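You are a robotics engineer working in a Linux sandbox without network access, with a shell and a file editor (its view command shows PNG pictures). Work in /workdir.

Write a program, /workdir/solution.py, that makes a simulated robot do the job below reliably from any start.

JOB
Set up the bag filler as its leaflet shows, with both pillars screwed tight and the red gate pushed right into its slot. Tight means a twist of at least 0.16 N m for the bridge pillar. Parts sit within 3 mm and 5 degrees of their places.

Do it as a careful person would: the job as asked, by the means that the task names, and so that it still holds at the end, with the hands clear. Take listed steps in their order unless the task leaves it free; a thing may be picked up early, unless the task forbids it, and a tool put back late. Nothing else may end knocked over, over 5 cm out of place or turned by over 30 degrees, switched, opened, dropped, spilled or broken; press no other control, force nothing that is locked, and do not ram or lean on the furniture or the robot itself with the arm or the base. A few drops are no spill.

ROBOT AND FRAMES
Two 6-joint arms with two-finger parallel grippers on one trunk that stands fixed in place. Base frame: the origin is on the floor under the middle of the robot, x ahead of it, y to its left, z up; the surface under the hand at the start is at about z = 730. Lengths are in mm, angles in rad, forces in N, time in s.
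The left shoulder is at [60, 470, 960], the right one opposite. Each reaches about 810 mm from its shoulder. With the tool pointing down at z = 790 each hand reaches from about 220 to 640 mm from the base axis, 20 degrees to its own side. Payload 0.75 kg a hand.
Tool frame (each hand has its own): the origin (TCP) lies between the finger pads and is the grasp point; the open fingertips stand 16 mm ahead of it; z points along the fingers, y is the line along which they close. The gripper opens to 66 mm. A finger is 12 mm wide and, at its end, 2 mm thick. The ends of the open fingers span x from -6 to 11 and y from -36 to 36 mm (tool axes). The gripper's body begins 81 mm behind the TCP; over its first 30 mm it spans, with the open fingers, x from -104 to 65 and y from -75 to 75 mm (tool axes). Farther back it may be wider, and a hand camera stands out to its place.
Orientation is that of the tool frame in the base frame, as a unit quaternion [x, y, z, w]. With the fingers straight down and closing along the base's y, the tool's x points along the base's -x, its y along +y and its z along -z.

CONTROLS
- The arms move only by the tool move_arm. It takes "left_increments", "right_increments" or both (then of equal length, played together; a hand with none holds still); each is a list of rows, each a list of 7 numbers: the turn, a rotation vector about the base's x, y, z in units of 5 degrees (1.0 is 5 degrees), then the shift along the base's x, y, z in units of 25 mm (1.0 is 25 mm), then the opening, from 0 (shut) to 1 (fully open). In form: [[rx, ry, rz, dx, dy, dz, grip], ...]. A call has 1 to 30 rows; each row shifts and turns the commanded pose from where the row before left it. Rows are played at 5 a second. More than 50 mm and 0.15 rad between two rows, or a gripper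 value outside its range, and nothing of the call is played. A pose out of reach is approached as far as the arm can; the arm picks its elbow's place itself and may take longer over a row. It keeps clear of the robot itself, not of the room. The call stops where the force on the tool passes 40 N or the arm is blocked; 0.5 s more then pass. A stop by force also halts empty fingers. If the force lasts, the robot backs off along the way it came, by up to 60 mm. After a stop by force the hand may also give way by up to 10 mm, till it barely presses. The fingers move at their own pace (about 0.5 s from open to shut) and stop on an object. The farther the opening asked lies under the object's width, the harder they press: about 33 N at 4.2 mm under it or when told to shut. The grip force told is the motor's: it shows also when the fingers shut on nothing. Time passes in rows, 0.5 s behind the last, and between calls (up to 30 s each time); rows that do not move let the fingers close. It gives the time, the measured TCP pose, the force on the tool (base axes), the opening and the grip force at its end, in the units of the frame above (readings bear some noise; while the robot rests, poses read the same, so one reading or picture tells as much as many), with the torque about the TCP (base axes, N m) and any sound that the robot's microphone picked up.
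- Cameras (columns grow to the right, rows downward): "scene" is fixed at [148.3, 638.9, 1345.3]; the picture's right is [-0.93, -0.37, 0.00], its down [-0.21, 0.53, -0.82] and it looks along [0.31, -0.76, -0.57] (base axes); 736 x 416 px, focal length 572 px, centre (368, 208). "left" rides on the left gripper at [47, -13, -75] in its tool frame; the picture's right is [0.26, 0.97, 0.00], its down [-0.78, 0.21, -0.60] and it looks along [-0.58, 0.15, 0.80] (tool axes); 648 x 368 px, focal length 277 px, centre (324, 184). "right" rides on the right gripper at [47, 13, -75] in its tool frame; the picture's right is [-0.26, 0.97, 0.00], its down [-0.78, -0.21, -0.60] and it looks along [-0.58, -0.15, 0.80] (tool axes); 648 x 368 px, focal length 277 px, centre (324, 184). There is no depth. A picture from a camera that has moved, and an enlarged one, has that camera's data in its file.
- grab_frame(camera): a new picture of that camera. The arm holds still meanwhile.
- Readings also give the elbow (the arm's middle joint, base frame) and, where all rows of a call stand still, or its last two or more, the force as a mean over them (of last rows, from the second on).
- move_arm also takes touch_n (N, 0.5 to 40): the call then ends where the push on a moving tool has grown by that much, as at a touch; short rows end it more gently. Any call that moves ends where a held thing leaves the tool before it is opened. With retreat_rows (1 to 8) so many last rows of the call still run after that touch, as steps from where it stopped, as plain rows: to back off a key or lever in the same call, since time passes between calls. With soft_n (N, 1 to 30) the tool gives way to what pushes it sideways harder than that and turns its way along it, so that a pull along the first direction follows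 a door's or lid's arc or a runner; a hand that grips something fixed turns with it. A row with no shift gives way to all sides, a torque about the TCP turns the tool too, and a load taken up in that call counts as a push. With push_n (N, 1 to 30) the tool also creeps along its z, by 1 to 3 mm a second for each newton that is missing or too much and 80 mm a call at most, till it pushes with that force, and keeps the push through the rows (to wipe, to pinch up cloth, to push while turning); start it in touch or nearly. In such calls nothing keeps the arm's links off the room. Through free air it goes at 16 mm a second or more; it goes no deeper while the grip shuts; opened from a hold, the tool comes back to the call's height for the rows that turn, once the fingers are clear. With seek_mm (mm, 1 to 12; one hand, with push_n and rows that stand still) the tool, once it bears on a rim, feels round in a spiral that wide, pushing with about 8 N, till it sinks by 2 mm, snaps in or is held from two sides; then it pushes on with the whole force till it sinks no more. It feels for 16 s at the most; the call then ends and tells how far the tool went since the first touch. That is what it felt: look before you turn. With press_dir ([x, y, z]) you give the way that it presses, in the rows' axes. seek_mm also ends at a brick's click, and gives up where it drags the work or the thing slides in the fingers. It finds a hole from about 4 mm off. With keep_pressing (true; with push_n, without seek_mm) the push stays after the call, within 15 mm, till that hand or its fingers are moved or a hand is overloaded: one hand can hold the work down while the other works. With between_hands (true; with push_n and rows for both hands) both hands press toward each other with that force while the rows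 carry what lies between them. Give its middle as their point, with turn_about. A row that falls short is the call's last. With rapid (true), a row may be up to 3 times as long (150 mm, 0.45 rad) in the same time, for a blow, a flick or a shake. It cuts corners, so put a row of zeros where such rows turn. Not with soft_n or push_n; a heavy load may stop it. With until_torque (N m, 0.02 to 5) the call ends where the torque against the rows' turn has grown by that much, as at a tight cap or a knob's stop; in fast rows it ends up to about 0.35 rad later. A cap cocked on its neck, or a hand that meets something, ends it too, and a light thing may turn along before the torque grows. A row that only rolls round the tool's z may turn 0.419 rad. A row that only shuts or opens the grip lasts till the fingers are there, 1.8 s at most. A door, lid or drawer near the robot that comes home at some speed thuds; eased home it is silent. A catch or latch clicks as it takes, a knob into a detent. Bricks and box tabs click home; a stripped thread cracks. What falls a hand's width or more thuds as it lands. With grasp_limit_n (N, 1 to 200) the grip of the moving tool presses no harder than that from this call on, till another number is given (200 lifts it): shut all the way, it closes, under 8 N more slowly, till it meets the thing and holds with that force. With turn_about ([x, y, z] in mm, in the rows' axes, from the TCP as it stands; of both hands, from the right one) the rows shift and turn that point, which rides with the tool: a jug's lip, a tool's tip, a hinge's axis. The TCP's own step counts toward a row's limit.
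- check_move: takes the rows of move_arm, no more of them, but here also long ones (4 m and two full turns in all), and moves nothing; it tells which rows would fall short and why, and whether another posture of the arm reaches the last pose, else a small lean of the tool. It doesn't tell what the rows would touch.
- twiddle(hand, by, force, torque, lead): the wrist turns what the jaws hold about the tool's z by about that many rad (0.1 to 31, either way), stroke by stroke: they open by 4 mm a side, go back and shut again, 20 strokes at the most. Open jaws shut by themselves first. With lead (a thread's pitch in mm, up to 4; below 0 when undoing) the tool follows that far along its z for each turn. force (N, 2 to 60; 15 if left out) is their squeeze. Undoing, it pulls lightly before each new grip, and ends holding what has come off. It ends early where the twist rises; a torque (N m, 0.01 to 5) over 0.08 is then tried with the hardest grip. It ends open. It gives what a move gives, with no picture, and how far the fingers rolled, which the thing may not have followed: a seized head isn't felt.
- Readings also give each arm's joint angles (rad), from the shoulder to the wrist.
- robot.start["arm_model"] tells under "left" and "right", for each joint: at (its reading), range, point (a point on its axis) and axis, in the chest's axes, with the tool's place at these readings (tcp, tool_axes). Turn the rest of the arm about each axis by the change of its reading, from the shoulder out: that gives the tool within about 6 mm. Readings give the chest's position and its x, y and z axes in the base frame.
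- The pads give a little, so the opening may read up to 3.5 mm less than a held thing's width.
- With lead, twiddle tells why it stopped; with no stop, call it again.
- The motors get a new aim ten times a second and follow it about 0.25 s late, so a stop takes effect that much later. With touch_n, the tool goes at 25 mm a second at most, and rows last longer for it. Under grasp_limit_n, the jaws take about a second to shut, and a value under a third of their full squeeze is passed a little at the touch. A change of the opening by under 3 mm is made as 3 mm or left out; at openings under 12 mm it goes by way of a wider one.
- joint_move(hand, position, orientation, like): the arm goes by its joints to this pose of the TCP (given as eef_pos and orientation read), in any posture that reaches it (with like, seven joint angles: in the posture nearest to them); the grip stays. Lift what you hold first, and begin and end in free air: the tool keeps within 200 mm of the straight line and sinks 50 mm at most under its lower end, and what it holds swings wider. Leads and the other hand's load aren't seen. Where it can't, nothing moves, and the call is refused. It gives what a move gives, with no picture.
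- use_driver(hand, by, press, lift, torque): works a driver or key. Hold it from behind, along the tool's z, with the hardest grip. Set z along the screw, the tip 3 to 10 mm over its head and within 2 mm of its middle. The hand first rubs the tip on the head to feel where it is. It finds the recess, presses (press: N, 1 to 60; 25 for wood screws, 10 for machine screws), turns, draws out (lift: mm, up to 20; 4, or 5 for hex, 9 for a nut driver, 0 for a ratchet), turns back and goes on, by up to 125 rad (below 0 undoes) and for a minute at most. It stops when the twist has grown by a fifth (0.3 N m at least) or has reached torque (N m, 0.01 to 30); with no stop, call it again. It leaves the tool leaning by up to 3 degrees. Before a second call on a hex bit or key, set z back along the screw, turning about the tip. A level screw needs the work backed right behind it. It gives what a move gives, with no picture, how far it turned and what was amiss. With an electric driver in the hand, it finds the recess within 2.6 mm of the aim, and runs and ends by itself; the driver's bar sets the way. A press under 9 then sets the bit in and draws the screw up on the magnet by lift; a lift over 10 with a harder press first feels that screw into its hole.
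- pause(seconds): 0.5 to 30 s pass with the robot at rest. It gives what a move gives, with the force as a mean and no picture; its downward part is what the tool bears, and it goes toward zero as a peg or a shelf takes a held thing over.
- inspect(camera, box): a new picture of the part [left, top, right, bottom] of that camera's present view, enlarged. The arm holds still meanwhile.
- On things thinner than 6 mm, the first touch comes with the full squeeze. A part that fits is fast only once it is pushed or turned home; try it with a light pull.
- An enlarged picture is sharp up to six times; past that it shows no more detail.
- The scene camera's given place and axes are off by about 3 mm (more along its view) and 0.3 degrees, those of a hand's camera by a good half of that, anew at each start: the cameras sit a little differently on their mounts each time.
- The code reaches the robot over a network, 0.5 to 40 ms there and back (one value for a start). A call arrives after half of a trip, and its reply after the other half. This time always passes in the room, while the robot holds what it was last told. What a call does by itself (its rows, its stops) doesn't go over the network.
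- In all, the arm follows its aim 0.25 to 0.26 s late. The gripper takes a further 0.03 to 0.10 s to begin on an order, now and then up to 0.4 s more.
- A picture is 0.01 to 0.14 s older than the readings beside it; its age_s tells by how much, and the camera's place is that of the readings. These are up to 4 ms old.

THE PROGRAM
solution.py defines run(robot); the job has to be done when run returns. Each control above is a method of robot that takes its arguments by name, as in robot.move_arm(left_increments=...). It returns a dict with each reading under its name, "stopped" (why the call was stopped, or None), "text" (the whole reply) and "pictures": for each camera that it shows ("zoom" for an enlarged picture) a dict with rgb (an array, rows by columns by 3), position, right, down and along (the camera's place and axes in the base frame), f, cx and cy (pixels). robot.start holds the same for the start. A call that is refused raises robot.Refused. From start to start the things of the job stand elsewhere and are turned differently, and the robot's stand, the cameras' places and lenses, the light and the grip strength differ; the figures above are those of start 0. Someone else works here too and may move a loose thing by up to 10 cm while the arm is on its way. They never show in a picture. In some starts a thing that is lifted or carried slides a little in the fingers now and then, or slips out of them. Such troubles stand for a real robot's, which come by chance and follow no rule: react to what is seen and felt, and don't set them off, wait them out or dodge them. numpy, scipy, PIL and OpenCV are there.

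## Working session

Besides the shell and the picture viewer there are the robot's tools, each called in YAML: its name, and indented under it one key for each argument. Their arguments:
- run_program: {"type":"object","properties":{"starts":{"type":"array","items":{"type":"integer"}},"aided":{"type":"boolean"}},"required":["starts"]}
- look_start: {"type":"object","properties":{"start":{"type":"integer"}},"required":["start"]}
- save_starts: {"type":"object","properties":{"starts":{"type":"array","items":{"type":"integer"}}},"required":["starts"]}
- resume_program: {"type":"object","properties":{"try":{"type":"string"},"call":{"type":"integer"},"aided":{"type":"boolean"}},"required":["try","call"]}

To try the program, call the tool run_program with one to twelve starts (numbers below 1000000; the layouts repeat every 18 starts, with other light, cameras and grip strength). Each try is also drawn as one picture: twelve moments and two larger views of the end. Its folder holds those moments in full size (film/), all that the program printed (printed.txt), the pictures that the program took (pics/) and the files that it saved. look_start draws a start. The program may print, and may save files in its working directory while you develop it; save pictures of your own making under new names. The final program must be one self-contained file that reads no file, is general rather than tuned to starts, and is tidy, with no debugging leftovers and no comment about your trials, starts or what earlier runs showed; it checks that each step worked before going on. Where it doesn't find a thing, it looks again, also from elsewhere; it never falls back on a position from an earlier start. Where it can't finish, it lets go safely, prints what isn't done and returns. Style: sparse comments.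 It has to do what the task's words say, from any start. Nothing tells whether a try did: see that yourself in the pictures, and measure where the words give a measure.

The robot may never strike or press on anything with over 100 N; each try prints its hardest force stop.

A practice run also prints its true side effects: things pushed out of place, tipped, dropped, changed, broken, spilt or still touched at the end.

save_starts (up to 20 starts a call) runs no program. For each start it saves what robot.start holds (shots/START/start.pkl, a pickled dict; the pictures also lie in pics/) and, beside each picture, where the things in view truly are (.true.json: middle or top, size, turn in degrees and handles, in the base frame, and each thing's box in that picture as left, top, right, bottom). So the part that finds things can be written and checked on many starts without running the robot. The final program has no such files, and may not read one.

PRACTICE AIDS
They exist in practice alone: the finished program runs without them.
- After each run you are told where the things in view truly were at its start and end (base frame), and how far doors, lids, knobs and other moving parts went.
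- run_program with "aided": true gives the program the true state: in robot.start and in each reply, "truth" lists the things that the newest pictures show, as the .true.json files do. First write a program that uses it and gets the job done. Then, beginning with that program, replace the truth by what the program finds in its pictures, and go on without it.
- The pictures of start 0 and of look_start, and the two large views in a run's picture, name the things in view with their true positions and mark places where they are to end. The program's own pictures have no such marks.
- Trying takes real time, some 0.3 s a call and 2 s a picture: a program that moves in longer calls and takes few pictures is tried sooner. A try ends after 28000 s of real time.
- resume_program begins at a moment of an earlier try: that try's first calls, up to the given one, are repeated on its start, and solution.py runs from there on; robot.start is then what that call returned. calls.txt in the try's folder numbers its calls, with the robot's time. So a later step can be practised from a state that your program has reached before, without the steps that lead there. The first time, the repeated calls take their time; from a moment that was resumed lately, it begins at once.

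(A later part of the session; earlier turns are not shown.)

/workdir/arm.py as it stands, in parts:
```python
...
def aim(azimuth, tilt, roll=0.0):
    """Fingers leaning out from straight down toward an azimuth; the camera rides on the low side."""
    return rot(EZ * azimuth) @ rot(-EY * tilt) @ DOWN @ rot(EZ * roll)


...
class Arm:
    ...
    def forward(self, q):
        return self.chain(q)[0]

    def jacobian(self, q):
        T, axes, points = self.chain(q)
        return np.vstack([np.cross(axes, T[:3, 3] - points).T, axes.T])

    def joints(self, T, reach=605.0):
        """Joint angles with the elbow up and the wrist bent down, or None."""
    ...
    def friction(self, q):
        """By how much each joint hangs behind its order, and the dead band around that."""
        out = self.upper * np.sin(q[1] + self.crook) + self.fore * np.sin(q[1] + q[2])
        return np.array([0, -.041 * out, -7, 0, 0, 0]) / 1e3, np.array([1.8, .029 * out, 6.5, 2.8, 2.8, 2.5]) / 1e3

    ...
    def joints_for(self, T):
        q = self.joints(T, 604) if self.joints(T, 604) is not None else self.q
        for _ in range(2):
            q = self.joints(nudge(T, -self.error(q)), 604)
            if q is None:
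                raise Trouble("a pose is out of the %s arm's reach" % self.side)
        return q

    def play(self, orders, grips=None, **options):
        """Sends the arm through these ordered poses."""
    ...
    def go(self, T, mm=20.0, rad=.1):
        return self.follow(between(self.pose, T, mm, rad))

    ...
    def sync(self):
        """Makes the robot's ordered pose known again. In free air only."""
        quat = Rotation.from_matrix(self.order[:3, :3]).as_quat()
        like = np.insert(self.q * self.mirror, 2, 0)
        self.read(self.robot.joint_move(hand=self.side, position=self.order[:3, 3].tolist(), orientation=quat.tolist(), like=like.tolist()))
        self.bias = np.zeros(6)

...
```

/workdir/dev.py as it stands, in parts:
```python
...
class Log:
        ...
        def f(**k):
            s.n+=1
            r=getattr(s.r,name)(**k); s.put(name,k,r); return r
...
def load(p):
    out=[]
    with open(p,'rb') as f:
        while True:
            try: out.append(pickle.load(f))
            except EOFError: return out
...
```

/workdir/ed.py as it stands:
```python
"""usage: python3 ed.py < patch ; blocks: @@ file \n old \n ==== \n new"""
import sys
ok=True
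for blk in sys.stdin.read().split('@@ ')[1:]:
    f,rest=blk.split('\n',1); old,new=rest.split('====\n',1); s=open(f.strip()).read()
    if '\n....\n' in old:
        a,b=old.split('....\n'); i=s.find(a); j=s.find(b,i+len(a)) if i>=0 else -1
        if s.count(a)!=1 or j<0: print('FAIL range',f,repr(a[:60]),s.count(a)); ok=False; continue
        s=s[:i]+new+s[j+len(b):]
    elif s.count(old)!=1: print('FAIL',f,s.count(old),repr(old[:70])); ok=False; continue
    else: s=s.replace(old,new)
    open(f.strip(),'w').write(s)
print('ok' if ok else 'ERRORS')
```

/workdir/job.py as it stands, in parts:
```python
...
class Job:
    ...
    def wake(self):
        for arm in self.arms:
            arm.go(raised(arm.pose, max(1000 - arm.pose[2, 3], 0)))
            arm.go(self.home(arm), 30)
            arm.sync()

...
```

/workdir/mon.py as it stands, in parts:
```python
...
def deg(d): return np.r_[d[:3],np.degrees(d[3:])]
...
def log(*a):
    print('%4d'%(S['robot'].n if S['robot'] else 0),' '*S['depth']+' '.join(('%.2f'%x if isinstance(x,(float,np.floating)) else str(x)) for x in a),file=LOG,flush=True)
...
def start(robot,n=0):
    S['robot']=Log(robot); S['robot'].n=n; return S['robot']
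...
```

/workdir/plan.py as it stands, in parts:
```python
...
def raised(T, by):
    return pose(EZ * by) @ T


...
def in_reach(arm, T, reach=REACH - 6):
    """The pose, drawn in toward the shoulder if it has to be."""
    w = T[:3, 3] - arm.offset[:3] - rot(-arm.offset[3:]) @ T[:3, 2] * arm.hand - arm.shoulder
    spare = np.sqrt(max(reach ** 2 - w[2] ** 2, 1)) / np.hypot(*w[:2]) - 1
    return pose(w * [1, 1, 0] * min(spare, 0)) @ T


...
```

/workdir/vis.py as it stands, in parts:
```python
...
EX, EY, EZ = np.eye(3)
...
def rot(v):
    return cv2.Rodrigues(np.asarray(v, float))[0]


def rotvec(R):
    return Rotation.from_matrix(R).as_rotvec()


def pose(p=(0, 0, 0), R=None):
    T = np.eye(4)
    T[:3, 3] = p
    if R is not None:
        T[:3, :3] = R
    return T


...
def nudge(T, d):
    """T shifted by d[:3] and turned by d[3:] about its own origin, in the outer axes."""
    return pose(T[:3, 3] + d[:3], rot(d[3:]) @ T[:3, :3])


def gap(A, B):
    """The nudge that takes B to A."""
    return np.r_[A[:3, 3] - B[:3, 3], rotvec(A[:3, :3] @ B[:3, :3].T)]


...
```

View /workdir/start0/pics/000_scene.png

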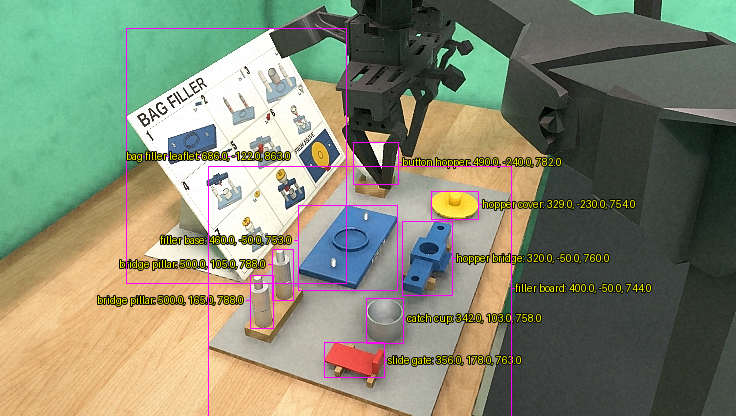

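```bash
cd /workdir && cat solution.py; head -120 runs/019_start3/mon.txt
```

```text
import sys; sys.path.insert(0,'/workdir')
from mon import *
np.set_printoptions(precision=1,suppress=True,linewidth=220,formatter={'float':lambda v:'%5.1f'%v})
def run(robot):
    job=Job(start(robot)); job.wake(); a=job.arms[1]
    a.go(pose((400,-130,880),aim(.8,.1))); a.sync(); r=a.play([a.order]); o0=a.order
    Q=lambda r:np.array(r['right_joint angles'])[[0,1,3,4,5,6]]*a.mirror*1e3
    q0=Q(r); j0=a.joints(o0)
    def step(tag,T):
        r=a.play([T]); log('%-8s'%tag,'o',(a.joints(a.order)-j0)*1e3,'q',(Q(r)-q0).round().astype(int),r['right_eef_pos'],r['right_force'],r['right_moment'])
    for s,n in ((2,20),(-2,24)):
        for k in range(n): step('roll',a.order@pose(R=rot(EZ*s/1e3)))
    for s,n in ((.3,20),(-.3,24)):
        for k in range(n): step('tang',pose(np.array([-.66,.75,0])*s)@a.order)
    for s,n in ((.3,20),(-.3,24)):
        for k in range(n): step('rad',pose(np.array([.75,.66,0])*s)@a.order)
  10 roll     o [  0.0   0.0   0.0   0.0   0.0   2.0] q [0 0 0 0 0 0] [400.2, -127.7, 879.6] [-0.8, -0.9, 0.3] [0.01, 0.01, 0.02]
  11 roll     o [  0.0   0.0   0.0   0.0   0.0   4.0] q [0 0 0 0 0 0] [400.2, -127.7, 879.5] [-0.1, -0.9, 0.2] [0.01, -0.05, 0.0]
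  12 roll     o [  0.0   0.0   0.0   0.0   0.0   6.0] q [0 0 0 0 0 8] [400.2, -127.7, 879.5] [0.1, -1.1, 0.1] [0.15, -0.07, 0.0]
  13 roll     o [  0.0   0.0   0.0   0.0   0.0   8.0] q [0 0 0 0 0 8] [400.2, -127.8, 879.5] [0.1, -1.2, 0.6] [0.15, -0.03, -0.04]
  14 roll     o [  0.0   0.0   0.0  -0.0   0.0  10.0] q [0 0 0 0 0 8] [400.2, -127.8, 879.5] [-1.1, -0.7, -0.2] [0.13, -0.04, -0.03]
  15 roll     o [  0.0   0.0   0.0  -0.0   0.0  12.0] q [0 0 0 0 0 8] [400.2, -127.8, 879.4] [-0.7, -0.1, 0.3] [0.13, -0.09, -0.02]
  16 roll     o [  0.0   0.0   0.0  -0.0   0.0  14.0] q [0 0 0 0 0 8] [400.2, -127.8, 879.4] [-0.5, 0.2, 1.1] [0.0, 0.09, -0.03]
  17 roll     o [  0.0   0.0   0.0  -0.0   0.0  16.0] q [0 0 0 5 0 8] [399.3, -127.2, 879.4] [0.7, -0.6, 1.0] [0.02, -0.15, 0.05]
  18 roll     o [  0.0   0.0   0.0  -0.0   0.0  18.0] q [0 0 2 5 0 8] [399.3, -127.3, 879.3] [-0.4, -0.2, -0.7] [-0.02, -0.09, 0.04]
  19 roll     o [  0.0   0.0   0.0  -0.0   0.0  20.0] q [ 0  0  2  5  0 14] [399.3, -127.3, 879.3] [-0.8, -0.3, -0.1] [0.1, -0.06, -0.03]
  20 roll     o [  0.0   0.0   0.0  -0.0   0.0  22.0] q [ 0  0  2  5  0 14] [399.3, -127.3, 879.3] [-0.1, -0.2, -0.4] [0.14, -0.01, -0.03]
  21 roll     o [  0.0   0.0   0.0  -0.0   0.0  24.0] q [ 0  0  2  5  0 19] [399.3, -127.4, 879.2] [-0.4, -1.0, -0.4] [0.14, -0.06, -0.03]
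  22 roll     o [  0.0   0.0   0.0  -0.0   0.0  26.0] q [ 0  0  2  5  0 19] [399.3, -127.4, 879.2] [0.6, 0.2, 0.8] [0.01, 0.04, -0.01]
  23 roll     o [  0.0   0.0   0.0  -0.0   0.0  28.0] q [ 0  2  2  5  0 19] [399.3, -127.4, 879.1] [0.7, 0.1, 0.6] [-0.01, 0.08, -0.05]
  24 roll     o [  0.0   0.0   0.0  -0.0   0.0  30.0] q [ 0  2  2  5  0 24] [399.3, -127.5, 879.1] [-0.1, 0.5, 0.8] [0.03, 0.07, -0.05]
  25 roll     o [  0.0   0.0   0.0  -0.0   0.0  32.0] q [ 0  2  2  5  0 24] [399.3, -127.5, 879.0] [-0.5, 0.9, 0.8] [0.01, 0.06, -0.04]
  26 roll     o [  0.0   0.0   0.0  -0.0   0.0  34.0] q [ 0  2  2  5  0 24] [399.3, -127.6, 879.0] [0.3, -0.3, -0.3] [0.1, -0.05, -0.01]
  27 roll     o [  0.0   0.0   0.0   0.0   0.0  36.0] q [ 0  2  2  5  0 31] [399.3, -127.6, 878.9] [-0.6, -0.7, 1.2] [0.1, -0.06, 0.01]
  28 roll     o [  0.0   0.0   0.0   0.0   0.0  38.0] q [ 0  2  2  5  2 31] [399.3, -127.6, 878.9] [-0.2, -0.2, 0.0] [0.15, -0.05, 0.0]
  29 roll     o [  0.0   0.0   0.0   0.0   0.0  40.0] q [ 0  2  2  5  2 31] [399.2, -127.7, 878.9] [-0.6, -0.6, 0.8] [0.1, -0.06, 0.0]
  30 roll     o [  0.0   0.0   0.0   0.0   0.0  38.0] q [ 0  2  2  5  2 31] [399.2, -127.7, 878.9] [-0.6, 0.2, -0.4] [0.13, -0.04, -0.04]
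  31 roll     o [  0.0   0.0   0.0   0.0   0.0  36.0] q [ 0  2  2  5  2 31] [399.1, -127.6, 878.5] [-0.8, 0.2, 0.0] [0.12, -0.03, -0.04]
  32 roll     o [  0.0   0.0   0.0   0.0   0.0  34.0] q [ 0  2  2  5  2 31] [399.1, -127.7, 878.5] [0.0, 0.1, -0.4] [0.11, -0.07, 0.06]
  33 roll     o [  0.0   0.0   0.0  -0.0   0.0  32.0] q [ 0  2  2  5  2 31] [399.1, -127.7, 878.5] [-0.9, 0.6, -0.1] [0.13, -0.01, -0.01]
  34 roll     o [  0.0   0.0   0.0  -0.0   0.0  30.0] q [ 0  2  2  5  2 31] [399.1, -127.7, 878.5] [-0.9, -0.4, 0.8] [0.14, -0.01, -0.02]
  35 roll     o [  0.0   0.0   0.0  -0.0   0.0  28.0] q [ 0  2  2  5  2 22] [399.1, -127.8, 878.4] [-0.3, -0.5, 0.6] [0.1, -0.14, -0.02]
  36 roll     o [  0.0   0.0   0.0  -0.0   0.0  26.0] q [ 0  2  2  5  2 22] [399.1, -127.8, 878.4] [0.3, -0.8, 0.5] [0.1, -0.08, 0.02]
  37 roll     o [  0.0   0.0   0.0  -0.0   0.0  24.0] q [ 0  2  2  5  2 22] [399.1, -127.8, 878.4] [-0.7, 0.3, 0.4] [0.13, -0.09, 0.03]
  38 roll     o [  0.0   0.0   0.0  -0.0   0.0  22.0] q [ 0  2  2  5  2 22] [399.1, -127.9, 878.4] [-0.6, 0.1, 0.2] [0.06, -0.11, 0.02]
  39 roll     o [  0.0   0.0   0.0  -0.0   0.0  20.0] q [ 0  2  2  5  2 22] [399.1, -127.9, 878.3] [-1.4, -1.8, 0.0] [0.1, -0.06, -0.03]
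  40 roll     o [  0.0   0.0   0.0  -0.0   0.0  18.0] q [ 0  2  2  5  2 12] [399.1, -127.9, 878.3] [0.2, -0.9, -0.1] [0.14, -0.12, -0.03]
  41 roll     o [  0.0   0.0   0.0  -0.0   0.0  16.0] q [ 0  2  2  5  2 12] [399.1, -128.0, 878.3] [-3.0, -3.8, -0.4] [0.16, -0.19, -0.03]
  42 roll     o [  0.0   0.0   0.0  -0.0   0.0  14.0] q [ 0  2  2  5  2 12] [399.1, -128.0, 878.3] [-2.9, -3.2, -0.5] [0.17, -0.18, -0.02]
  43 roll     o [  0.0   0.0   0.0  -0.0   0.0  12.0] q [ 0  2  2  5  4 12] [399.2, -128.0, 878.3] [-4.2, -2.8, 0.3] [0.14, -0.15, -0.05]
  44 roll     o [  0.0   0.0   0.0  -0.0   0.0  10.0] q [ 0  2  2  5  4 12] [399.2, -128.0, 878.4] [-2.9, -4.4, -0.3] [0.15, -0.12, -0.03]
  45 roll     o [  0.0   0.0   0.0  -0.0   0.0   8.0] q [ 0  2  5  5 -5  7] [399.6, -127.6, 877.5] [1.1, 0.7, 0.4] [0.1, -0.03, 0.01]
  46 roll     o [  0.0   0.0   0.0  -0.0   0.0   6.0] q [ 0  2  5  5 -3  7] [399.4, -127.8, 877.5] [-0.3, -0.5, -0.8] [0.19, -0.11, 0.0]
  47 roll     o [  0.0   0.0   0.0  -0.0   0.0   4.0] q [ 0  2  5  5 -1  7] [399.3, -128.0, 877.5] [-3.3, -3.6, -0.2] [0.19, -0.15, 0.02]
  48 roll     o [  0.0   0.0   0.0  -0.0   0.0   2.0] q [0 2 5 5 2 0] [398.7, -128.7, 877.6] [-4.1, -3.8, -0.3] [0.12, -0.19, -0.01]
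  49 roll     o [  0.0   0.0   0.0  -0.0   0.0  -0.0] q [0 2 4 5 2 0] [398.7, -128.7, 877.7] [-3.8, -3.7, -1.3] [0.15, -0.17, 0.03]
  50 roll     o [  0.0   0.0   0.0  -0.0   0.0  -2.0] q [0 2 4 5 2 0] [398.8, -128.6, 877.7] [-4.9, -5.2, -1.5] [0.18, -0.16, -0.02]
  51 roll     o [  0.0   0.0   0.0  -0.0   0.0  -4.0] q [ 0  2  4  5  2 -6] [398.9, -128.5, 877.8] [-0.7, -0.3, 0.7] [-0.15, 0.18, -0.03]
  52 roll     o [  0.0   0.0   0.0  -0.0  -0.0  -6.0] q [ 0  2  4  5  2 -6] [398.9, -128.5, 877.8] [-0.8, -0.6, 1.2] [-0.14, 0.17, -0.01]
  53 roll     o [  0.0   0.0   0.0  -0.0  -0.0  -8.0] q [ 0  2  4  5  0 -6] [399.2, -128.2, 877.8] [2.2, 1.8, 0.6] [-0.12, 0.2, 0.0]
  54 tang     o [  0.6   0.1  -0.1  -0.1   0.0  -7.3] q [ 0  2  4  5  0 -6] [399.2, -128.3, 877.8] [0.8, 1.5, 0.9] [-0.1, 0.17, -0.01]
  55 tang     o [  1.3   0.1  -0.2  -0.2   0.1  -6.6] q [ 0  2  4  5  0 -6] [399.2, -128.3, 877.8] [1.1, 1.6, 0.7] [-0.11, 0.11, -0.01]
  56 tang     o [  1.9   0.2  -0.3  -0.3   0.1  -5.9] q [ 0  2  4  5  0 -6] [399.2, -128.2, 877.8] [0.3, 0.1, 0.6] [-0.1, 0.12, -0.02]
  57 tang     o [  2.6   0.2  -0.4  -0.3   0.2  -5.3] q [ 0  2  4  5  0 -6] [399.2, -128.2, 877.8] [1.0, -0.6, 0.1] [-0.08, 0.1, -0.04]
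  58 tang     o [  3.2   0.3  -0.5  -0.4   0.2  -4.6] q [ 0  2  4  5  0 -6] [399.2, -128.2, 877.8] [0.1, 0.7, 0.3] [-0.1, 0.11, -0.03]
  59 tang     o [  3.9   0.4  -0.6  -0.5   0.2  -3.9] q [ 0  2  4  5  0 -6] [399.2, -128.2, 877.8] [0.6, 1.3, 0.9] [-0.1, 0.14, 0.01]
  60 tang     o [  4.5   0.4  -0.7  -0.6   0.3  -3.2] q [ 0  2  4  5  0 -6] [399.1, -127.9, 877.7] [0.3, -0.4, 0.3] [-0.06, 0.1, 0.02]
  61 tang     o [  5.2   0.5  -0.8  -0.7   0.3  -2.5] q [ 0  2  4  5 -1 -6] [399.1, -127.8, 877.7] [4.5, 3.6, 1.3] [-0.14, 0.19, -0.02]
  62 tang     o [  5.8   0.6  -0.9  -0.8   0.4  -1.8] q [ 2  2  4  5 -1 -6] [398.8, -127.5, 877.6] [2.8, 3.0, -0.2] [-0.13, 0.13, -0.04]
  63 tang     o [  6.5   0.6  -1.1  -0.9   0.4  -1.1] q [ 2  2  4  5 -1 -4] [398.6, -127.4, 877.6] [-0.2, -1.4, 0.5] [-0.04, 0.1, 0.0]
  64 tang     o [  7.1   0.7  -1.2  -1.0   0.4  -0.5] q [ 2  2  4  5 -1 -4] [398.4, -127.4, 877.6] [-0.5, -1.5, 0.7] [0.01, 0.09, -0.01]
  65 tang     o [  7.8   0.8  -1.3  -1.0   0.5   0.2] q [ 4  2  4  5 -1 -4] [398.1, -127.2, 877.6] [2.5, 2.6, 1.2] [-0.13, 0.2, 0.0]
  66 tang     o [  8.4   0.8  -1.4  -1.1   0.5   0.9] q [ 4  2  5  5 -1 -2] [398.0, -126.7, 877.4] [2.6, 2.3, 0.3] [-0.14, 0.2, 0.0]
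  67 tang     o [  9.1   0.9  -1.5  -1.2   0.6   1.6] q [ 4  2  5  5 -1 -2] [397.8, -126.6, 877.4] [-0.4, -1.5, 0.1] [0.0, 0.12, 0.02]
  68 tang     o [  9.7   1.0  -1.6  -1.3   0.6   2.3] q [ 7  2  5  5 -1  1] [396.7, -125.5, 877.5] [3.0, 2.8, 1.0] [-0.14, 0.16, -0.01]
  69 tang     o [ 10.4   1.0  -1.7  -1.4   0.7   3.0] q [ 7  2  5  5 -1  1] [396.6, -125.5, 877.4] [3.3, 1.7, 0.5] [-0.1, 0.13, 0.0]
  70 tang     o [ 11.0   1.1  -1.9  -1.5   0.7   3.7] q [ 7  2  5  5 -1  1] [396.6, -125.6, 877.4] [2.4, 2.6, 0.2] [-0.09, 0.18, 0.01]
  71 tang     o [ 11.6   1.2  -2.0  -1.6   0.8   4.3] q [ 9  2  5  3 -1  1] [396.4, -125.4, 877.4] [-0.3, -0.4, 0.3] [-0.02, 0.08, 0.01]
  72 tang     o [ 12.3   1.3  -2.1  -1.6   0.8   5.0] q [ 9  2  5  3 -1  1] [396.4, -125.4, 877.4] [0.2, -0.5, 0.2] [-0.03, 0.08, 0.0]
  73 tang     o [ 12.9   1.3  -2.2  -1.7   0.8   5.7] q [ 9  2  5  3 -1  1] [396.4, -125.3, 877.4] [0.2, -1.3, 0.3] [-0.03, 0.07, -0.01]
  74 tang     o [ 12.3   1.3  -2.1  -1.6   0.8   5.0] q [ 9  2  5  3 -1  1] [396.4, -125.3, 877.4] [-0.2, -1.3, 0.0] [-0.03, 0.13, 0.0]
  75 tang     o [ 11.6   1.2  -2.0  -1.6   0.8   4.3] q [ 9  2  5  3 -1  1] [396.4, -125.3, 877.4] [-0.7, 0.1, 0.6] [-0.01, 0.07, -0.01]
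  76 tang     o [ 11.0   1.1  -1.9  -1.5   0.7   3.7] q [ 9  2  5  3 -3  1] [396.4, -125.3, 877.4] [-0.8, 0.2, 0.4] [-0.05, 0.08, -0.01]
  77 tang     o [ 10.4   1.0  -1.7  -1.4   0.7   3.0] q [ 9  2  5  3 -3  1] [396.5, -125.2, 877.4] [0.7, 0.2, 0.6] [-0.16, 0.19, 0.03]
  78 tang     o [  9.7   1.0  -1.6  -1.3   0.6   2.3] q [ 9  2  5  3 -3  1] [396.5, -125.2, 877.4] [-0.2, 0.4, 0.4] [-0.14, 0.21, -0.02]
  79 tang     o [  9.1   0.9  -1.5  -1.2   0.6   1.6] q [ 9  2  5  3 -3  1] [396.5, -125.2, 877.4] [2.8, 3.1, 1.4] [-0.11, 0.15, -0.01]
  80 tang     o [  8.4   0.8  -1.4  -1.1   0.5   0.9] q [ 9  2  5  3 -3  1] [396.4, -125.3, 877.3] [3.6, 3.2, 0.9] [-0.1, 0.13, -0.06]
  81 tang     o [  7.8   0.8  -1.3  -1.0   0.5   0.2] q [ 9  2  5  3 -3  1] [396.4, -125.3, 877.3] [-1.0, 0.1, -0.1] [-0.02, 0.06, -0.05]
  82 tang     o [  7.1   0.7  -1.2  -1.0   0.4  -0.5] q [ 9  2  5  3 -3  1] [396.5, -125.3, 877.3] [-0.6, -0.1, 0.1] [-0.03, 0.08, -0.01]
  83 tang     o [  6.5   0.6  -1.1  -0.9   0.4  -1.1] q [ 9  2  5  3 -3  1] [396.5, -125.3, 877.3] [0.6, 0.3, 0.4] [-0.04, 0.05, -0.04]
  84 tang     o [  5.8   0.6  -0.9  -0.8   0.4  -1.8] q [ 9  2  5  3 -3  1] [396.5, -125.3, 877.3] [2.7, 3.6, 0.7] [-0.11, 0.12, -0.04]
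  85 tang     o [  5.2   0.5  -0.8  -0.7   0.3  -2.5] q [ 9  2  5  3 -3  1] [396.5, -125.4, 877.3] [2.5, 2.7, 0.7] [-0.11, 0.12, -0.02]
  86 tang     o [  4.5   0.4  -0.7  -0.6   0.3  -3.2] q [ 7  2  5  3 -3 -2] [396.8, -125.7, 877.2] [0.0, -0.2, -0.9] [-0.07, 0.1, -0.02]
  87 tang     o [  3.9   0.4  -0.6  -0.5   0.2  -3.9] q [ 7  2  5  3 -3 -2] [396.9, -125.8, 877.2] [-0.1, 0.4, 0.4] [-0.02, 0.06, -0.02]
  88 tang     o [  3.2   0.3  -0.5  -0.4   0.2  -4.6] q [ 7  2  5  3 -3 -2] [396.9, -125.8, 877.2] [-0.9, -0.3, 0.9] [-0.04, 0.05, -0.02]
  89 tang     o [  2.6   0.2  -0.4  -0.3   0.2  -5.3] q [ 5  2  5  3 -3 -4] [397.4, -126.5, 877.1] [0.0, -0.5, 0.2] [0.09, -0.08, 0.0]
  90 tang     o [  1.9   0.2  -0.3  -0.3   0.1  -5.9] q [ 5  2  5  3 -3 -4] [397.4, -126.5, 877.1] [-1.2, -0.5, -0.4] [0.11, -0.07, 0.0]
  91 tang     o [  1.3   0.1  -0.2  -0.2   0.1  -6.6] q [ 5  2  5  3 -3 -4] [397.4, -126.5, 877.1] [-0.6, -0.5, -1.1] [0.06, -0.08, -0.03]
  92 tang     o [  0.6   0.1  -0.1  -0.1   0.0  -7.3] q [ 5  2  5  3 -3 -6] [397.8, -126.8, 877.2] [-1.9, -0.6, -0.4] [0.1, -0.06, 0.0]
  93 tang     o [  0.0   0.0   0.0  -0.0  -0.0  -8.0] q [ 4  2  5  3 -3 -6] [398.1, -127.0, 877.5] [-0.2, -0.4, -1.7] [0.11, -0.07, 0.0]
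  94 tang     o [ -0.6  -0.1   0.1   0.1  -0.0  -8.7] q [ 2  2  5  3 -3 -7] [398.4, -127.3, 877.5] [-0.3, -0.1, 0.0] [-0.04, 0.0, -0.03]
  95 tang     o [ -1.3  -0.1   0.2   0.2  -0.1  -9.4] q [ 2  2  5  3 -3 -9] [399.0, -127.4, 877.4] [-0.2, -0.7, -0.6] [-0.04, 0.02, -0.02]
  96 tang     o [ -1.9  -0.2   0.3   0.3  -0.1 -10.1] q [ 2  2  5  3 -3 -9] [399.0, -127.4, 877.4] [-0.3, -0.7, 0.1] [-0.01, 0.01, -0.03]
  97 tang     o [ -2.6  -0.2   0.4   0.3  -0.1 -10.7] q [ 0  2  5  3 -3 -9] [399.4, -127.8, 877.4] [-0.7, 0.8, -0.2] [-0.03, 0.02, -0.01]
  98 rad      o [ -2.6   0.7  -1.2   0.4   0.5 -10.8] q [ 0  2  5  3 -3 -9] [399.4, -127.8, 877.5] [-0.5, -0.9, 0.7] [-0.08, 0.01, 0.01]
  99 rad      o [ -2.7   1.6  -2.7   0.4   1.1 -10.8] q [ 0  2  5  3 -3 -9] [399.4, -127.8, 877.5] [-0.9, -0.4, 0.0] [-0.02, -0.01, -0.02]
 100 rad      o [ -2.7   2.6  -4.3   0.4   1.7 -10.9] q [ -2   2   5   3  -3 -11] [399.8, -128.4, 877.5] [-4.3, -3.7, -1.2] [0.09, -0.11, -0.01]
 101 rad      o [ -2.8   3.5  -5.8   0.4   2.4 -10.9] q [ -2   2   5   3  -3 -11] [399.8, -128.4, 877.6] [-4.2, -3.3, 0.2] [0.04, -0.1, -0.01]
 102 rad      o [ -2.8   4.4  -7.4   0.4   3.0 -10.9] q [ -2   2   4   3  -3 -11] [399.9, -128.4, 877.6] [-4.8, -4.1, -1.0] [0.15, -0.14, 0.01]
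 103 rad      o [ -2.8   5.3  -9.0   0.4   3.6 -11.0] q [ -2   2   4   3  -3 -11] [400.0, -128.3, 877.7] [-5.0, -3.8, -0.3] [0.09, -0.12, 0.01]
 104 rad      o [ -2.9   6.3 -10.5   0.4   4.3 -11.0] q [ -2   2   4   3  -3 -11] [400.1, -128.2, 877.8] [-4.8, -3.7, -1.1] [0.13, -0.1, 0.02]
 105 rad      o [ -2.9   7.2 -12.1   0.4   4.9 -11.1] q [ -2   2  -2   3   0 -11] [401.0, -127.3, 879.2] [-7.3, -6.2, 0.3] [0.16, -0.22, -0.01]
 106 rad      o [ -3.0   8.1 -13.7   0.4   5.5 -11.1] q [ -2   2  -2   3   0 -11] [401.1, -127.3, 879.3] [-6.2, -5.4, -0.3] [0.18, -0.18, -0.02]
 107 rad      o [ -3.0   9.1 -15.2   0.4   6.2 -11.1] q [ -2   4  -3   3   0 -11] [401.1, -127.2, 879.3] [-4.7, -5.1, 0.2] [0.13, -0.17, 0.02]
 108 rad      o [ -3.0  10.0 -16.8   0.4   6.8 -11.2] q [ -2   4  -3   3   0 -11] [401.3, -127.1, 879.4] [-6.0, -5.9, -0.4] [0.13, -0.16, 0.01]
 109 rad      o [ -3.1  10.9 -18.4   0.4   7.4 -11.2] q [ -2   4  -5   3   0 -11] [401.5, -126.9, 879.7] [-5.6, -5.9, -1.2] [0.14, -0.18, 0.03]
 110 rad      o [ -3.1  11.9 -19.9   0.4   8.1 -11.2] q [ -2   4  -7   3   2 -11] [401.7, -126.7, 879.9] [-6.7, -6.3, -0.8] [0.12, -0.23, 0.01]
 111 rad      o [ -3.1  12.8 -21.5   0.4   8.7 -11.3] q [ -2   4  -7   3   2 -11] [401.8, -126.6, 879.9] [-6.3, -6.5, -1.4] [0.14, -0.19, -0.03]
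 112 rad      o [ -3.2  13.8 -23.1   0.4   9.4 -11.3] q [ -2   6  -9   3   2 -11] [401.9, -126.5, 880.0] [-6.2, -6.3, 0.6] [0.16, -0.16, 0.0]
 113 rad      o [ -3.2  14.7 -24.7   0.4  10.0 -11.4] q [ -2   6 -10   3   4 -11] [402.2, -126.5, 879.8] [-6.9, -7.2, -0.6] [0.15, -0.18, -0.02]
 114 rad      o [ -3.3  15.6 -26.3   0.4  10.6 -11.4] q [ -2   9 -16   3   7 -11] [402.9, -125.6, 880.0] [-6.1, -5.4, 0.2] [0.16, -0.17, -0.03]
 115 rad      o [ -3.3  16.6 -27.8   0.4  11.3 -11.4] q [ -2   9 -17   3   7 -11] [403.2, -125.3, 880.1] [-4.4, -2.8, -0.5] [0.15, -0.16, 0.0]
 116 rad      o [ -3.3  17.5 -29.4   0.4  11.9 -11.5] q [ -2  11 -17   3   7 -11] [403.2, -125.3, 880.1] [-3.8, -4.7, -0.1] [0.13, -0.1, 0.02]
 117 rad      o [ -3.4  18.5 -31.0   0.4  12.6 -11.5] q [ -2  11 -17   3   7 -11] [403.2, -125.3, 880.1] [-4.2, -4.7, 1.1] [0.14, -0.15, 0.02]
 118 rad      o [ -3.3  17.5 -29.4   0.4  11.9 -11.5] q [ -2  11 -19   3   7 -11] [403.3, -125.3, 880.1] [-3.7, -4.6, 0.0] [0.1, -0.09, 0.03]
 119 rad      o [ -3.3  16.6 -27.8   0.4  11.3 -11.4] q [ -2  11 -19   3   7 -11] [403.3, -125.2, 880.1] [-5.1, -3.5, 0.0] [0.08, -0.16, -0.04]
 120 rad      o [ -3.3  15.6 -26.3   0.4  10.6 -11.4] q [ -2  11 -19   3   7 -11] [403.4, -125.2, 880.1] [-3.6, -3.2, 0.5] [0.08, -0.12, 0.02]
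 121 rad      o [ -3.2  14.7 -24.7   0.4  10.0 -11.4] q [ -2  11 -19   3   7 -11] [403.4, -125.2, 880.1] [0.0, -0.5, 2.1] [-0.08, 0.14, 0.0]
 122 rad      o [ -3.2  13.8 -23.1   0.4   9.4 -11.3] q [ -2  11 -19   3   7 -11] [403.4, -125.2, 880.0] [-0.1, -1.2, 0.9] [0.03, -0.01, -0.04]
 123 rad      o [ -3.1  12.8 -21.5   0.4   8.7 -11.3] q [ -2  11 -19   3   7 -11] [403.3, -125.3, 879.8] [3.9, 3.7, 1.5] [-0.1, 0.07, 0.03]
 124 rad      o [ -3.1  11.9 -19.9   0.4   8.1 -11.2] q [ -2  11 -17   3   7 -11] [403.1, -125.5, 879.6] [2.8, 2.8, 1.5] [-0.08, 0.11, 0.0]
 125 rad      o [ -3.1  10.9 -18.4   0.4   7.4 -11.2] q [ -2  11 -17   3   7 -11] [403.1, -125.5, 879.6] [-0.2, -0.6, -0.6] [0.03, -0.07, -0.02]
 126 rad      o [ -3.0  10.0 -16.8   0.4   6.8 -11.2] q [ -2  11 -16   3   7 -11] [402.5, -125.9, 879.1] [2.8, 3.2, 2.3] [-0.15, 0.17, -0.01]
 127 rad      o [ -3.0   9.1 -15.2   0.4   6.2 -11.1] q [ -2  11 -16   3   7 -11] [402.4, -126.0, 879.0] [3.1, 2.9, 1.9] [-0.16, 0.15, -0.01]
 128 rad      o [ -3.0   8.1 -13.7   0.4   5.5 -11.1] q [ -2  11 -14   3   7 -11] [402.4, -126.0, 878.9] [3.6, 3.1, 1.2] [-0.16, 0.15, 0.01]
 129 rad      o [ -2.9   7.2 -12.1   0.4   4.9 -11.1] q [ -2  11 -10   3   6 -11] [401.9, -126.7, 877.7] [4.2, 4.5, 1.6] [-0.16, 0.16, 0.02]
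```

```bash
cd /workdir && cat > q1.py <<'EOF'
from dev import *; from arm import *
np.set_printoptions(precision=1,suppress=True,linewidth=220,formatter={'float':lambda v:'%5.1f'%v})
L=load('runs/019_start3/log.pkl')
class R: start=L[0][2]
a=Arm(R,'right')
i0=max(i for i,(n,k,r) in enumerate(L) if n=='joint_move')
k=L[i0][1]; T=pose(k['position'],Ro.from_quat(k['orientation']).as_matrix()); j0=a.joints(T)
print(rotvec(T[:3,:3]).round(4).tolist(), k)
H=dict(rv2=lambda R:rot(np.round(rotvec(R),2)),
 eul2=lambda R:Ro.from_euler('xyz',np.round(Ro.from_matrix(R).as_euler('xyz'),2)).as_matrix(),
 mat2=lambda R:Ro.from_matrix(np.round(R,2)).as_matrix(),
 q2=lambda R:Ro.from_quat(np.round(Ro.from_matrix(R).as_quat()*2.5,2)).as_matrix())
q0=None
for n,k,r in L[i0+1:i0+48]:
    for row in k['right_increments']: T=nudge(T,np.r_[np.array(row[3:6])*25,np.array(row[:3])*np.radians(5)])
    q=np.array(r['right_joint angles'])[[0,1,3,4,5,6]]*a.mirror; q0=q if q0 is None else q0
    tau=a.jacobian(q).T@np.r_[np.array(r['right_force'])/1e3,r['right_moment']]
    print('q',((q-q0)*1e3)[3:],'tau',tau[3:]*10,*['%s %s'%(h,((a.joints(pose(T[:3,3],f(T[:3,:3])))-j0)*1e3)[3:]) for h,f in H.items()])
EOF
python3 q1.py
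```

```text
[-1.186, 2.7932, 0.0719] {'hand': 'right', 'position': [401.9917087370392, -126.09093007238644, 886.6131200817786], 'orientation': [-0.39017037654154324, 0.9189069484394006, 0.023647963441306676, 0.053083624634136226], 'like': [0.7883814417810409, 0.466284064295196, 0.0, 1.526283997624349, 0.000277979250517831, 1.0494159582542983, -0.009955843781052605]}
q [  0.0   0.0   0.0] tau [  0.2   1.4  -0.0] rv2 [ -1.8  -1.2  -1.8] eul2 [ -0.7  -5.5   1.9] mat2 [ -3.4  -1.4   2.7] q2 [  1.9   2.9  -4.0]
q [  0.0   0.0   0.0] tau [ -0.1   2.3  -0.2] rv2 [ -3.9  -6.6   6.0] eul2 [ -0.7  -5.5   1.9] mat2 [ -3.9  -1.4   6.7] q2 [  1.4   2.6   3.7]
q [  0.0   0.0   0.0] tau [ -1.2   0.9  -0.0] rv2 [ -0.1   6.1   5.4] eul2 [ -0.7  -5.5   1.9] mat2 [ -3.9  -1.4   6.7] q2 [  1.4   2.6   3.7]
q [  0.0   0.0   8.0] tau [ -1.0  -0.2   0.1] rv2 [ -0.1   6.1   5.4] eul2 [ -0.7  -5.5   1.9] mat2 [ -3.9  -1.4   6.7] q2 [  1.4   2.6   3.7]
q [  0.0   0.0   8.0] tau [ -0.7   0.2   0.5] rv2 [ -2.2   0.7  13.2] eul2 [ -2.1  -5.6  13.1] mat2 [ -4.4  -0.8  14.2] q2 [  1.4   2.6   3.7]
q [  0.0   0.0   8.0] tau [  1.2   1.4   0.4] rv2 [ -2.2   0.7  13.2] eul2 [ -2.1  -5.6  13.1] mat2 [ -4.4  -0.8  14.2] q2 [  0.9   2.3  11.5]
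q [  0.0   0.0   8.0] tau [  1.1  -0.5   0.2] rv2 [ -2.2   0.7  13.2] eul2 [ -2.1  -5.6  13.1] mat2 [ -4.4  -0.8  14.2] q2 [  0.9   2.3  11.5]
q [  0.0   0.0   8.0] tau [  1.6   0.8   0.4] rv2 [ -2.2   0.7  13.2] eul2 [ -2.1  -5.6  13.1] mat2 [ -4.4  -1.5  17.7] q2 [  0.9   2.3  11.5]
q [  5.0   0.0   8.0] tau [ -2.6  -1.5  -0.6] rv2 [ -4.3  -4.5  21.0] eul2 [ -2.1  -5.6  13.1] mat2 [ -4.9  -1.5  21.6] q2 [  0.9   2.3  11.5]
q [  5.0   0.0   8.0] tau [ -0.6   0.5  -0.5] rv2 [ -4.3  -4.5  21.0] eul2 [ -3.6  -5.6  24.3] mat2 [ -4.9  -1.5  21.6] q2 [  0.2   2.6  22.6]
q [  5.0   0.0  14.0] tau [  1.0   0.4   0.3] rv2 [ -0.4   8.1  20.4] eul2 [ -3.6  -5.6  24.3] mat2 [ -4.9  -1.5  21.6] q2 [  0.2   2.6  22.6]
q [  5.0   0.0  14.0] tau [  0.8  -0.6   0.4] rv2 [ -0.4   8.1  20.4] eul2 [ -3.6  -5.6  24.3] mat2 [ -5.5  -0.8  29.1] q2 [  0.2   2.6  22.6]
q [  5.0   0.0  19.0] tau [ -0.1   0.6   0.3] rv2 [ -2.5   2.9  28.1] eul2 [ -3.6  -5.6  24.3] mat2 [ -5.5  -0.8  29.1] q2 [  0.2   2.6  22.6]
q [  5.0   0.0  19.0] tau [ -0.1  -1.1   0.1] rv2 [ -2.5   2.9  28.1] eul2 [ -3.6  -5.6  24.3] mat2 [  0.6  -0.9  24.6] q2 [  0.2   2.6  22.6]
q [  5.0   0.0  19.0] tau [ -0.1  -0.6   0.5] rv2 [ -2.5   2.9  28.1] eul2 [ -5.0  -5.6  35.4] mat2 [  0.6  -1.5  28.1] q2 [ -0.3   2.3  30.4]
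q [  5.0   0.0  24.0] tau [  1.6  -0.4   0.6] rv2 [ -4.6  -2.3  36.0] eul2 [ -5.0  -5.6  35.4] mat2 [  0.0  -1.6  32.1] q2 [ -0.3   2.3  30.4]
q [  5.0   0.0  24.0] tau [  2.3  -0.4   0.4] rv2 [ -4.6  -2.3  36.0] eul2 [ -5.0  -5.6  35.4] mat2 [  0.0  -1.6  32.1] q2 [ -0.3   2.3  30.4]
q [  5.0   0.0  24.0] tau [ -0.4  -1.0   0.1] rv2 [ -4.6  -2.3  36.0] eul2 [ -5.0  -5.6  35.4] mat2 [  0.0  -1.6  32.1] q2 [ -0.3   2.3  30.4]
q [  5.0   0.0  31.0] tau [  0.1   0.5  -0.1] rv2 [ -4.6  -2.3  36.0] eul2 [ -5.0  -5.6  35.4] mat2 [ -0.5  -1.0  39.5] q2 [ -0.8   2.1  38.2]
q [  5.0   2.0  31.0] tau [  0.6  -0.9   0.1] rv2 [ -2.7   5.3  43.0] eul2 [ -6.5  -5.6  46.6] mat2 [ -0.5  -1.0  39.5] q2 [ -1.0   2.7  41.4]
q [  5.0   2.0  31.0] tau [  0.3   0.4   0.0] rv2 [  4.7   1.8  37.0] eul2 [  5.7  -5.9  36.2] mat2 [ -0.5  -1.0  39.5] q2 [ -1.0   2.7  41.4]
q [  5.0   2.0  31.0] tau [  1.7  -0.6   0.5] rv2 [ -2.7   5.3  43.0] eul2 [ -6.5  -5.6  46.6] mat2 [ -0.5  -1.0  39.5] q2 [ -1.0   2.7  41.4]
q [  5.0   2.0  31.0] tau [  2.0  -0.2   0.5] rv2 [ -4.6  -2.3  36.0] eul2 [ -5.0  -5.6  35.4] mat2 [ -0.5  -1.0  39.5] q2 [ -0.8   2.1  38.2]
q [  5.0   2.0  31.0] tau [  0.1  -1.3  -0.6] rv2 [ -4.6  -2.3  36.0] eul2 [ -5.0  -5.6  35.4] mat2 [  0.0  -1.6  32.1] q2 [ -0.3   2.3  30.4]
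q [  5.0   2.0  31.0] tau [  2.7  -0.5   0.2] rv2 [ -4.6  -2.3  36.0] eul2 [ -5.0  -5.6  35.4] mat2 [  0.0  -1.6  32.1] q2 [ -0.3   2.3  30.4]
q [  5.0   2.0  31.0] tau [  1.5   0.6   0.3] rv2 [ -4.6  -2.3  36.0] eul2 [ -5.0  -5.6  35.4] mat2 [  0.0  -1.6  32.1] q2 [ -0.3   2.3  30.4]
q [  5.0   2.0  22.0] tau [ -0.4  -0.7   0.2] rv2 [ -2.5   2.9  28.1] eul2 [ -5.0  -5.6  35.4] mat2 [  0.6  -1.5  28.1] q2 [ -0.3   2.3  30.4]
q [  5.0   2.0  22.0] tau [ -1.3  -0.7  -0.2] rv2 [ -2.5   2.9  28.1] eul2 [ -3.6  -5.6  24.3] mat2 [  0.6  -0.9  24.6] q2 [  0.2   2.6  22.6]
q [  5.0   2.0  22.0] tau [  1.4  -1.1  -0.3] rv2 [ -2.5   2.9  28.1] eul2 [ -3.6  -5.6  24.3] mat2 [ -5.5  -0.8  29.1] q2 [  0.2   2.6  22.6]
q [  5.0   2.0  22.0] tau [  0.5  -0.5  -0.2] rv2 [ -0.4   8.1  20.4] eul2 [ -3.6  -5.6  24.3] mat2 [ -5.5  -0.8  29.1] q2 [  0.2   2.6  22.6]
q [  5.0   2.0  22.0] tau [ -0.1   3.4   0.3] rv2 [ -0.4   8.1  20.4] eul2 [ -3.6  -5.6  24.3] mat2 [ -4.9  -1.5  21.6] q2 [  0.2   2.6  22.6]
q [  5.0   2.0  12.0] tau [ -1.1  -0.8   0.3] rv2 [ -4.3  -4.5  21.0] eul2 [ -3.6  -5.6  24.3] mat2 [ -4.9  -1.5  21.6] q2 [  0.2   2.6  22.6]
q [  5.0   2.0  12.0] tau [ -1.1   7.2   0.3] rv2 [ -4.3  -4.5  21.0] eul2 [ -2.1  -5.6  13.1] mat2 [ -4.9  -1.5  21.6] q2 [  0.9   2.3  11.5]
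q [  5.0   2.0  12.0] tau [ -0.4   6.2   0.2] rv2 [ -2.2   0.7  13.2] eul2 [ -2.1  -5.6  13.1] mat2 [ -4.4  -1.5  17.7] q2 [  0.9   2.3  11.5]
q [  5.0   4.0  12.0] tau [  1.9   7.7   0.5] rv2 [ -2.2   0.7  13.2] eul2 [ -2.1  -5.6  13.1] mat2 [ -4.4  -0.8  14.2] q2 [  0.9   2.3  11.5]
q [  5.0   4.0  12.0] tau [ -1.5   8.4   0.3] rv2 [ -2.2   0.7  13.2] eul2 [ -2.1  -5.6  13.1] mat2 [ -4.4  -0.8  14.2] q2 [  0.9   2.3  11.5]
q [  5.0  -5.0   7.0] tau [ -0.1  -3.5  -0.1] rv2 [ -2.2   0.7  13.2] eul2 [ -2.1  -5.6  13.1] mat2 [ -4.4  -0.8  14.2] q2 [  1.4   2.6   3.7]
q [  5.0  -3.0   7.0] tau [  0.3  -0.8   0.0] rv2 [ -0.1   6.1   5.4] eul2 [ -0.7  -5.5   1.9] mat2 [ -3.9  -1.4   6.7] q2 [  1.4   2.6   3.7]
q [  5.0  -1.0   7.0] tau [ -0.2   7.3  -0.2] rv2 [ -0.1   6.1   5.4] eul2 [ -0.7  -5.5   1.9] mat2 [ -3.9  -1.4   6.7] q2 [  1.4   2.6   3.7]
q [  5.0   2.0   0.0] tau [ -0.1   9.0   0.0] rv2 [ -3.9  -6.6   6.0] eul2 [ -0.7  -5.5   1.9] mat2 [ -3.9  -1.4   6.7] q2 [  1.4   2.6   3.7]
q [  5.0   2.0   0.0] tau [ -0.2   8.5  -0.3] rv2 [ -1.8  -1.2  -1.8] eul2 [ -0.7  -5.5   1.9] mat2 [ -3.4  -1.4   2.7] q2 [  1.9   2.9  -4.0]
q [  5.0   2.0   0.0] tau [ -0.2  12.1   0.2] rv2 [ -1.8  -1.2  -1.8] eul2 [ -0.7  -5.5   1.9] mat2 [ -3.4  -0.8  -0.8] q2 [  1.9   2.9  -4.0]
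q [  5.0   2.0  -6.0] tau [  0.8   3.6   0.3] rv2 [ -1.8  -1.2  -1.8] eul2 [  0.8  -5.5  -9.3] mat2 [ -3.4  -0.8  -0.8] q2 [  1.9   2.9  -4.0]
q [  5.0   2.0  -6.0] tau [  0.5   3.9   0.1] rv2 [ -1.8  -1.2  -1.8] eul2 [  0.8  -5.5  -9.3] mat2 [ -3.4  -0.8  -0.8] q2 [  2.2   2.3  -7.4]
q [  5.0   0.0  -6.0] tau [  0.0  -3.5   0.1] rv2 [  0.4   4.2  -9.6] eul2 [  0.8  -5.5  -9.3] mat2 [ -2.9  -1.4  -8.3] q2 [  2.2   2.3  -7.4]
q [  5.0   0.0  -6.0] tau [  1.4  -1.5   0.2] rv2 [  0.3   4.3  -8.9] eul2 [  0.7  -5.4  -8.6] mat2 [ -3.0  -1.4  -7.6] q2 [  2.1   2.3  -6.7]
q [  5.0   0.0  -6.0] tau [  0.7  -2.4   0.1] rv2 [  0.2   4.3  -8.2] eul2 [  0.6  -5.4  -7.9] mat2 [ -3.1  -1.3  -6.9] q2 [  2.0   2.3  -6.0]
```

```bash
cd /workdir && python3 ed.py <<'EOF'
@@ arm.py
    def settle(self, T, point=(0, 0, 0), mm=.6, rad=.008, care=(1, 1, 1), tries=10):
....
            self.bias += np.where(moved, .4 * (self.joints(self.order) - self.q - hang - self.bias - np.sign(dq) * band), 0)
====
    def creep(self, shift, **options):
        """Shifts the ordered pose without turning it, with the dead band added where a joint has to turn round."""
        axes = rot(EZ * self.q[0])
        local = shift @ axes
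        for axis, joint, sense, band in ((0, 2, -1, .7), (1, 0, 1, 1.0)):
            if abs(local[axis]) > .25:
                way = np.sign(local[axis])
                local[axis] += way * band * (1 - way * sense * self.way[joint])
                self.way[joint] = way * sense
        return self.play([pose(axes @ local) @ self.order], **options)

    def miss(self, T, point):
        return gap(T @ pose(point), self.pose @ pose(point))

    def square(self, T, point, mm=3.0, rad=.012):
        """Corrects the whole pose, joint by joint, till it is roughly right."""
        for _ in range(5):
            miss = self.miss(T, point)
            if np.linalg.norm(miss[:3]) < mm and np.linalg.norm(miss[3:]) < rad:
                return
            hang, band = self.friction(self.q)
            before, ordered = self.q, self.joints(self.order)
            dq = self.joints_for(T) - self.q
            dq[np.abs(dq) < .003] = 0
            way = np.sign(dq)
            slack = np.maximum((self.q + hang + self.bias + way * band * .9 - ordered) * way, 0)
            self.play([self.forward(ordered + dq + way * slack)])
            self.way = np.where(way, way, self.way)
            moved = (self.q - before) * way > .003
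            self.bias += np.where(moved, .4 * (self.joints(self.order) - self.q - hang - self.bias - way * band), 0)

    def settle(self, T, point, mm=.5, rad=.012, tall=3.0):
        """Brings a point of the tool over its place by small corrections; gives the miss."""
        self.square(T, point, tall, rad)
        for _ in range(14):
            miss = self.miss(T, point)
            if np.hypot(*miss[:2]) < mm:
                break
            self.creep(miss[:3] * [.8, .8, 0])
        return miss
EOF
cat > solution.py <<'EOF'
import sys; sys.path.insert(0,'/workdir')
from mon import *
def run(robot):
    job=Job(start(robot)); job.wake(); rng=np.random.default_rng(1)
    for k,(p,az,t) in enumerate([((440,-30,900),1.2,.3),((400,-130,880),.8,.1),((460,-200,860),.4,.2),((320,-250,860),0,0),((455,0,900),0,.3)]):
        a=job.arms[1]
        for rep in range(2):
            T=pose(np.array(p)+rng.normal(size=3)*8,aim(az,t)); a.go(in_reach(a,raised(T,45))); a.sync(); T=in_reach(a,T,597)
            a.go(T,8); log('GO',k,deg(a.miss(T,PAD)))
            T=pose([*rng.normal(size=2),0])@T
            n=job.robot.n; a.square(T,PAD); log('square',job.robot.n-n,deg(a.miss(T,PAD)))
            a.settle(T,PAD); out=[]
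            for i in range(10):
                m=a.miss(T,PAD); a.creep(m[:3]*[.6,.6,0]-EZ*2.5); m=a.miss(T,PAD); out.append(m)
            out=np.array(out); log('  glide xy',np.hypot(*out[:,:2].T),'z',out[:,2].round(1),'rot',np.degrees(np.linalg.norm(out[:,3:],axis=1)).max())
EOF
```

```text
ok
```

run_program:
  starts: [3]
  aided: true

```text
start 3: the program ran to its end; ended at 157 s after 173 calls; force stops 0; side effects: none; picture: runs/020_start3/film.png
truly, at the start (base frame, mm): catch cup middle [370.0, 153.0, 758.0], turned -90.0 degrees; hopper bridge middle [320.0, 0.0, 760.0], turned -90.0 degrees; slide gate middle [356.0, 228.0, 763.0], turned -90.0 degrees; button hopper middle [490.0, -190.0, 782.0], turned -90.0 degrees; hopper cover middle [350.0, -190.0, 754.0], turned -90.0 degrees; bridge pillar middle [500.0, 215.0, 788.0], turned -90.0 degrees; bridge pillar middle [500.0, 155.0, 788.0], turned -90.0 degrees; filler board middle [400.0, 0.0, 744.0], turned -90.0 degrees; filler base middle [460.0, 0.0, 753.0], turned -90.0 degrees; bag filler leaflet middle [696.0, 85.0, 863.0], turned -85.0 degrees
truly, at the end (base frame, mm): catch cup middle [370.0, 153.0, 758.0], turned -90.0 degrees; hopper bridge middle [320.0, 0.0, 760.0], turned -90.0 degrees; slide gate middle [356.0, 228.0, 763.0], turned -90.0 degrees; button hopper middle [490.0, -190.0, 782.0], turned -90.0 degrees; hopper cover middle [350.0, -190.0, 754.0], turned -90.0 degrees; bridge pillar middle [500.0, 215.0, 788.0], turned -90.0 degrees; bridge pillar middle [500.0, 155.0, 788.0], turned -90.0 degrees; filler base middle [460.0, 0.0, 753.0], turned -90.0 degrees; filler board middle [400.0, 0.0, 744.0], turned -90.0 degrees; bag filler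 leaflet middle [696.0, 85.0, 863.0], turned -85.0 degrees
```

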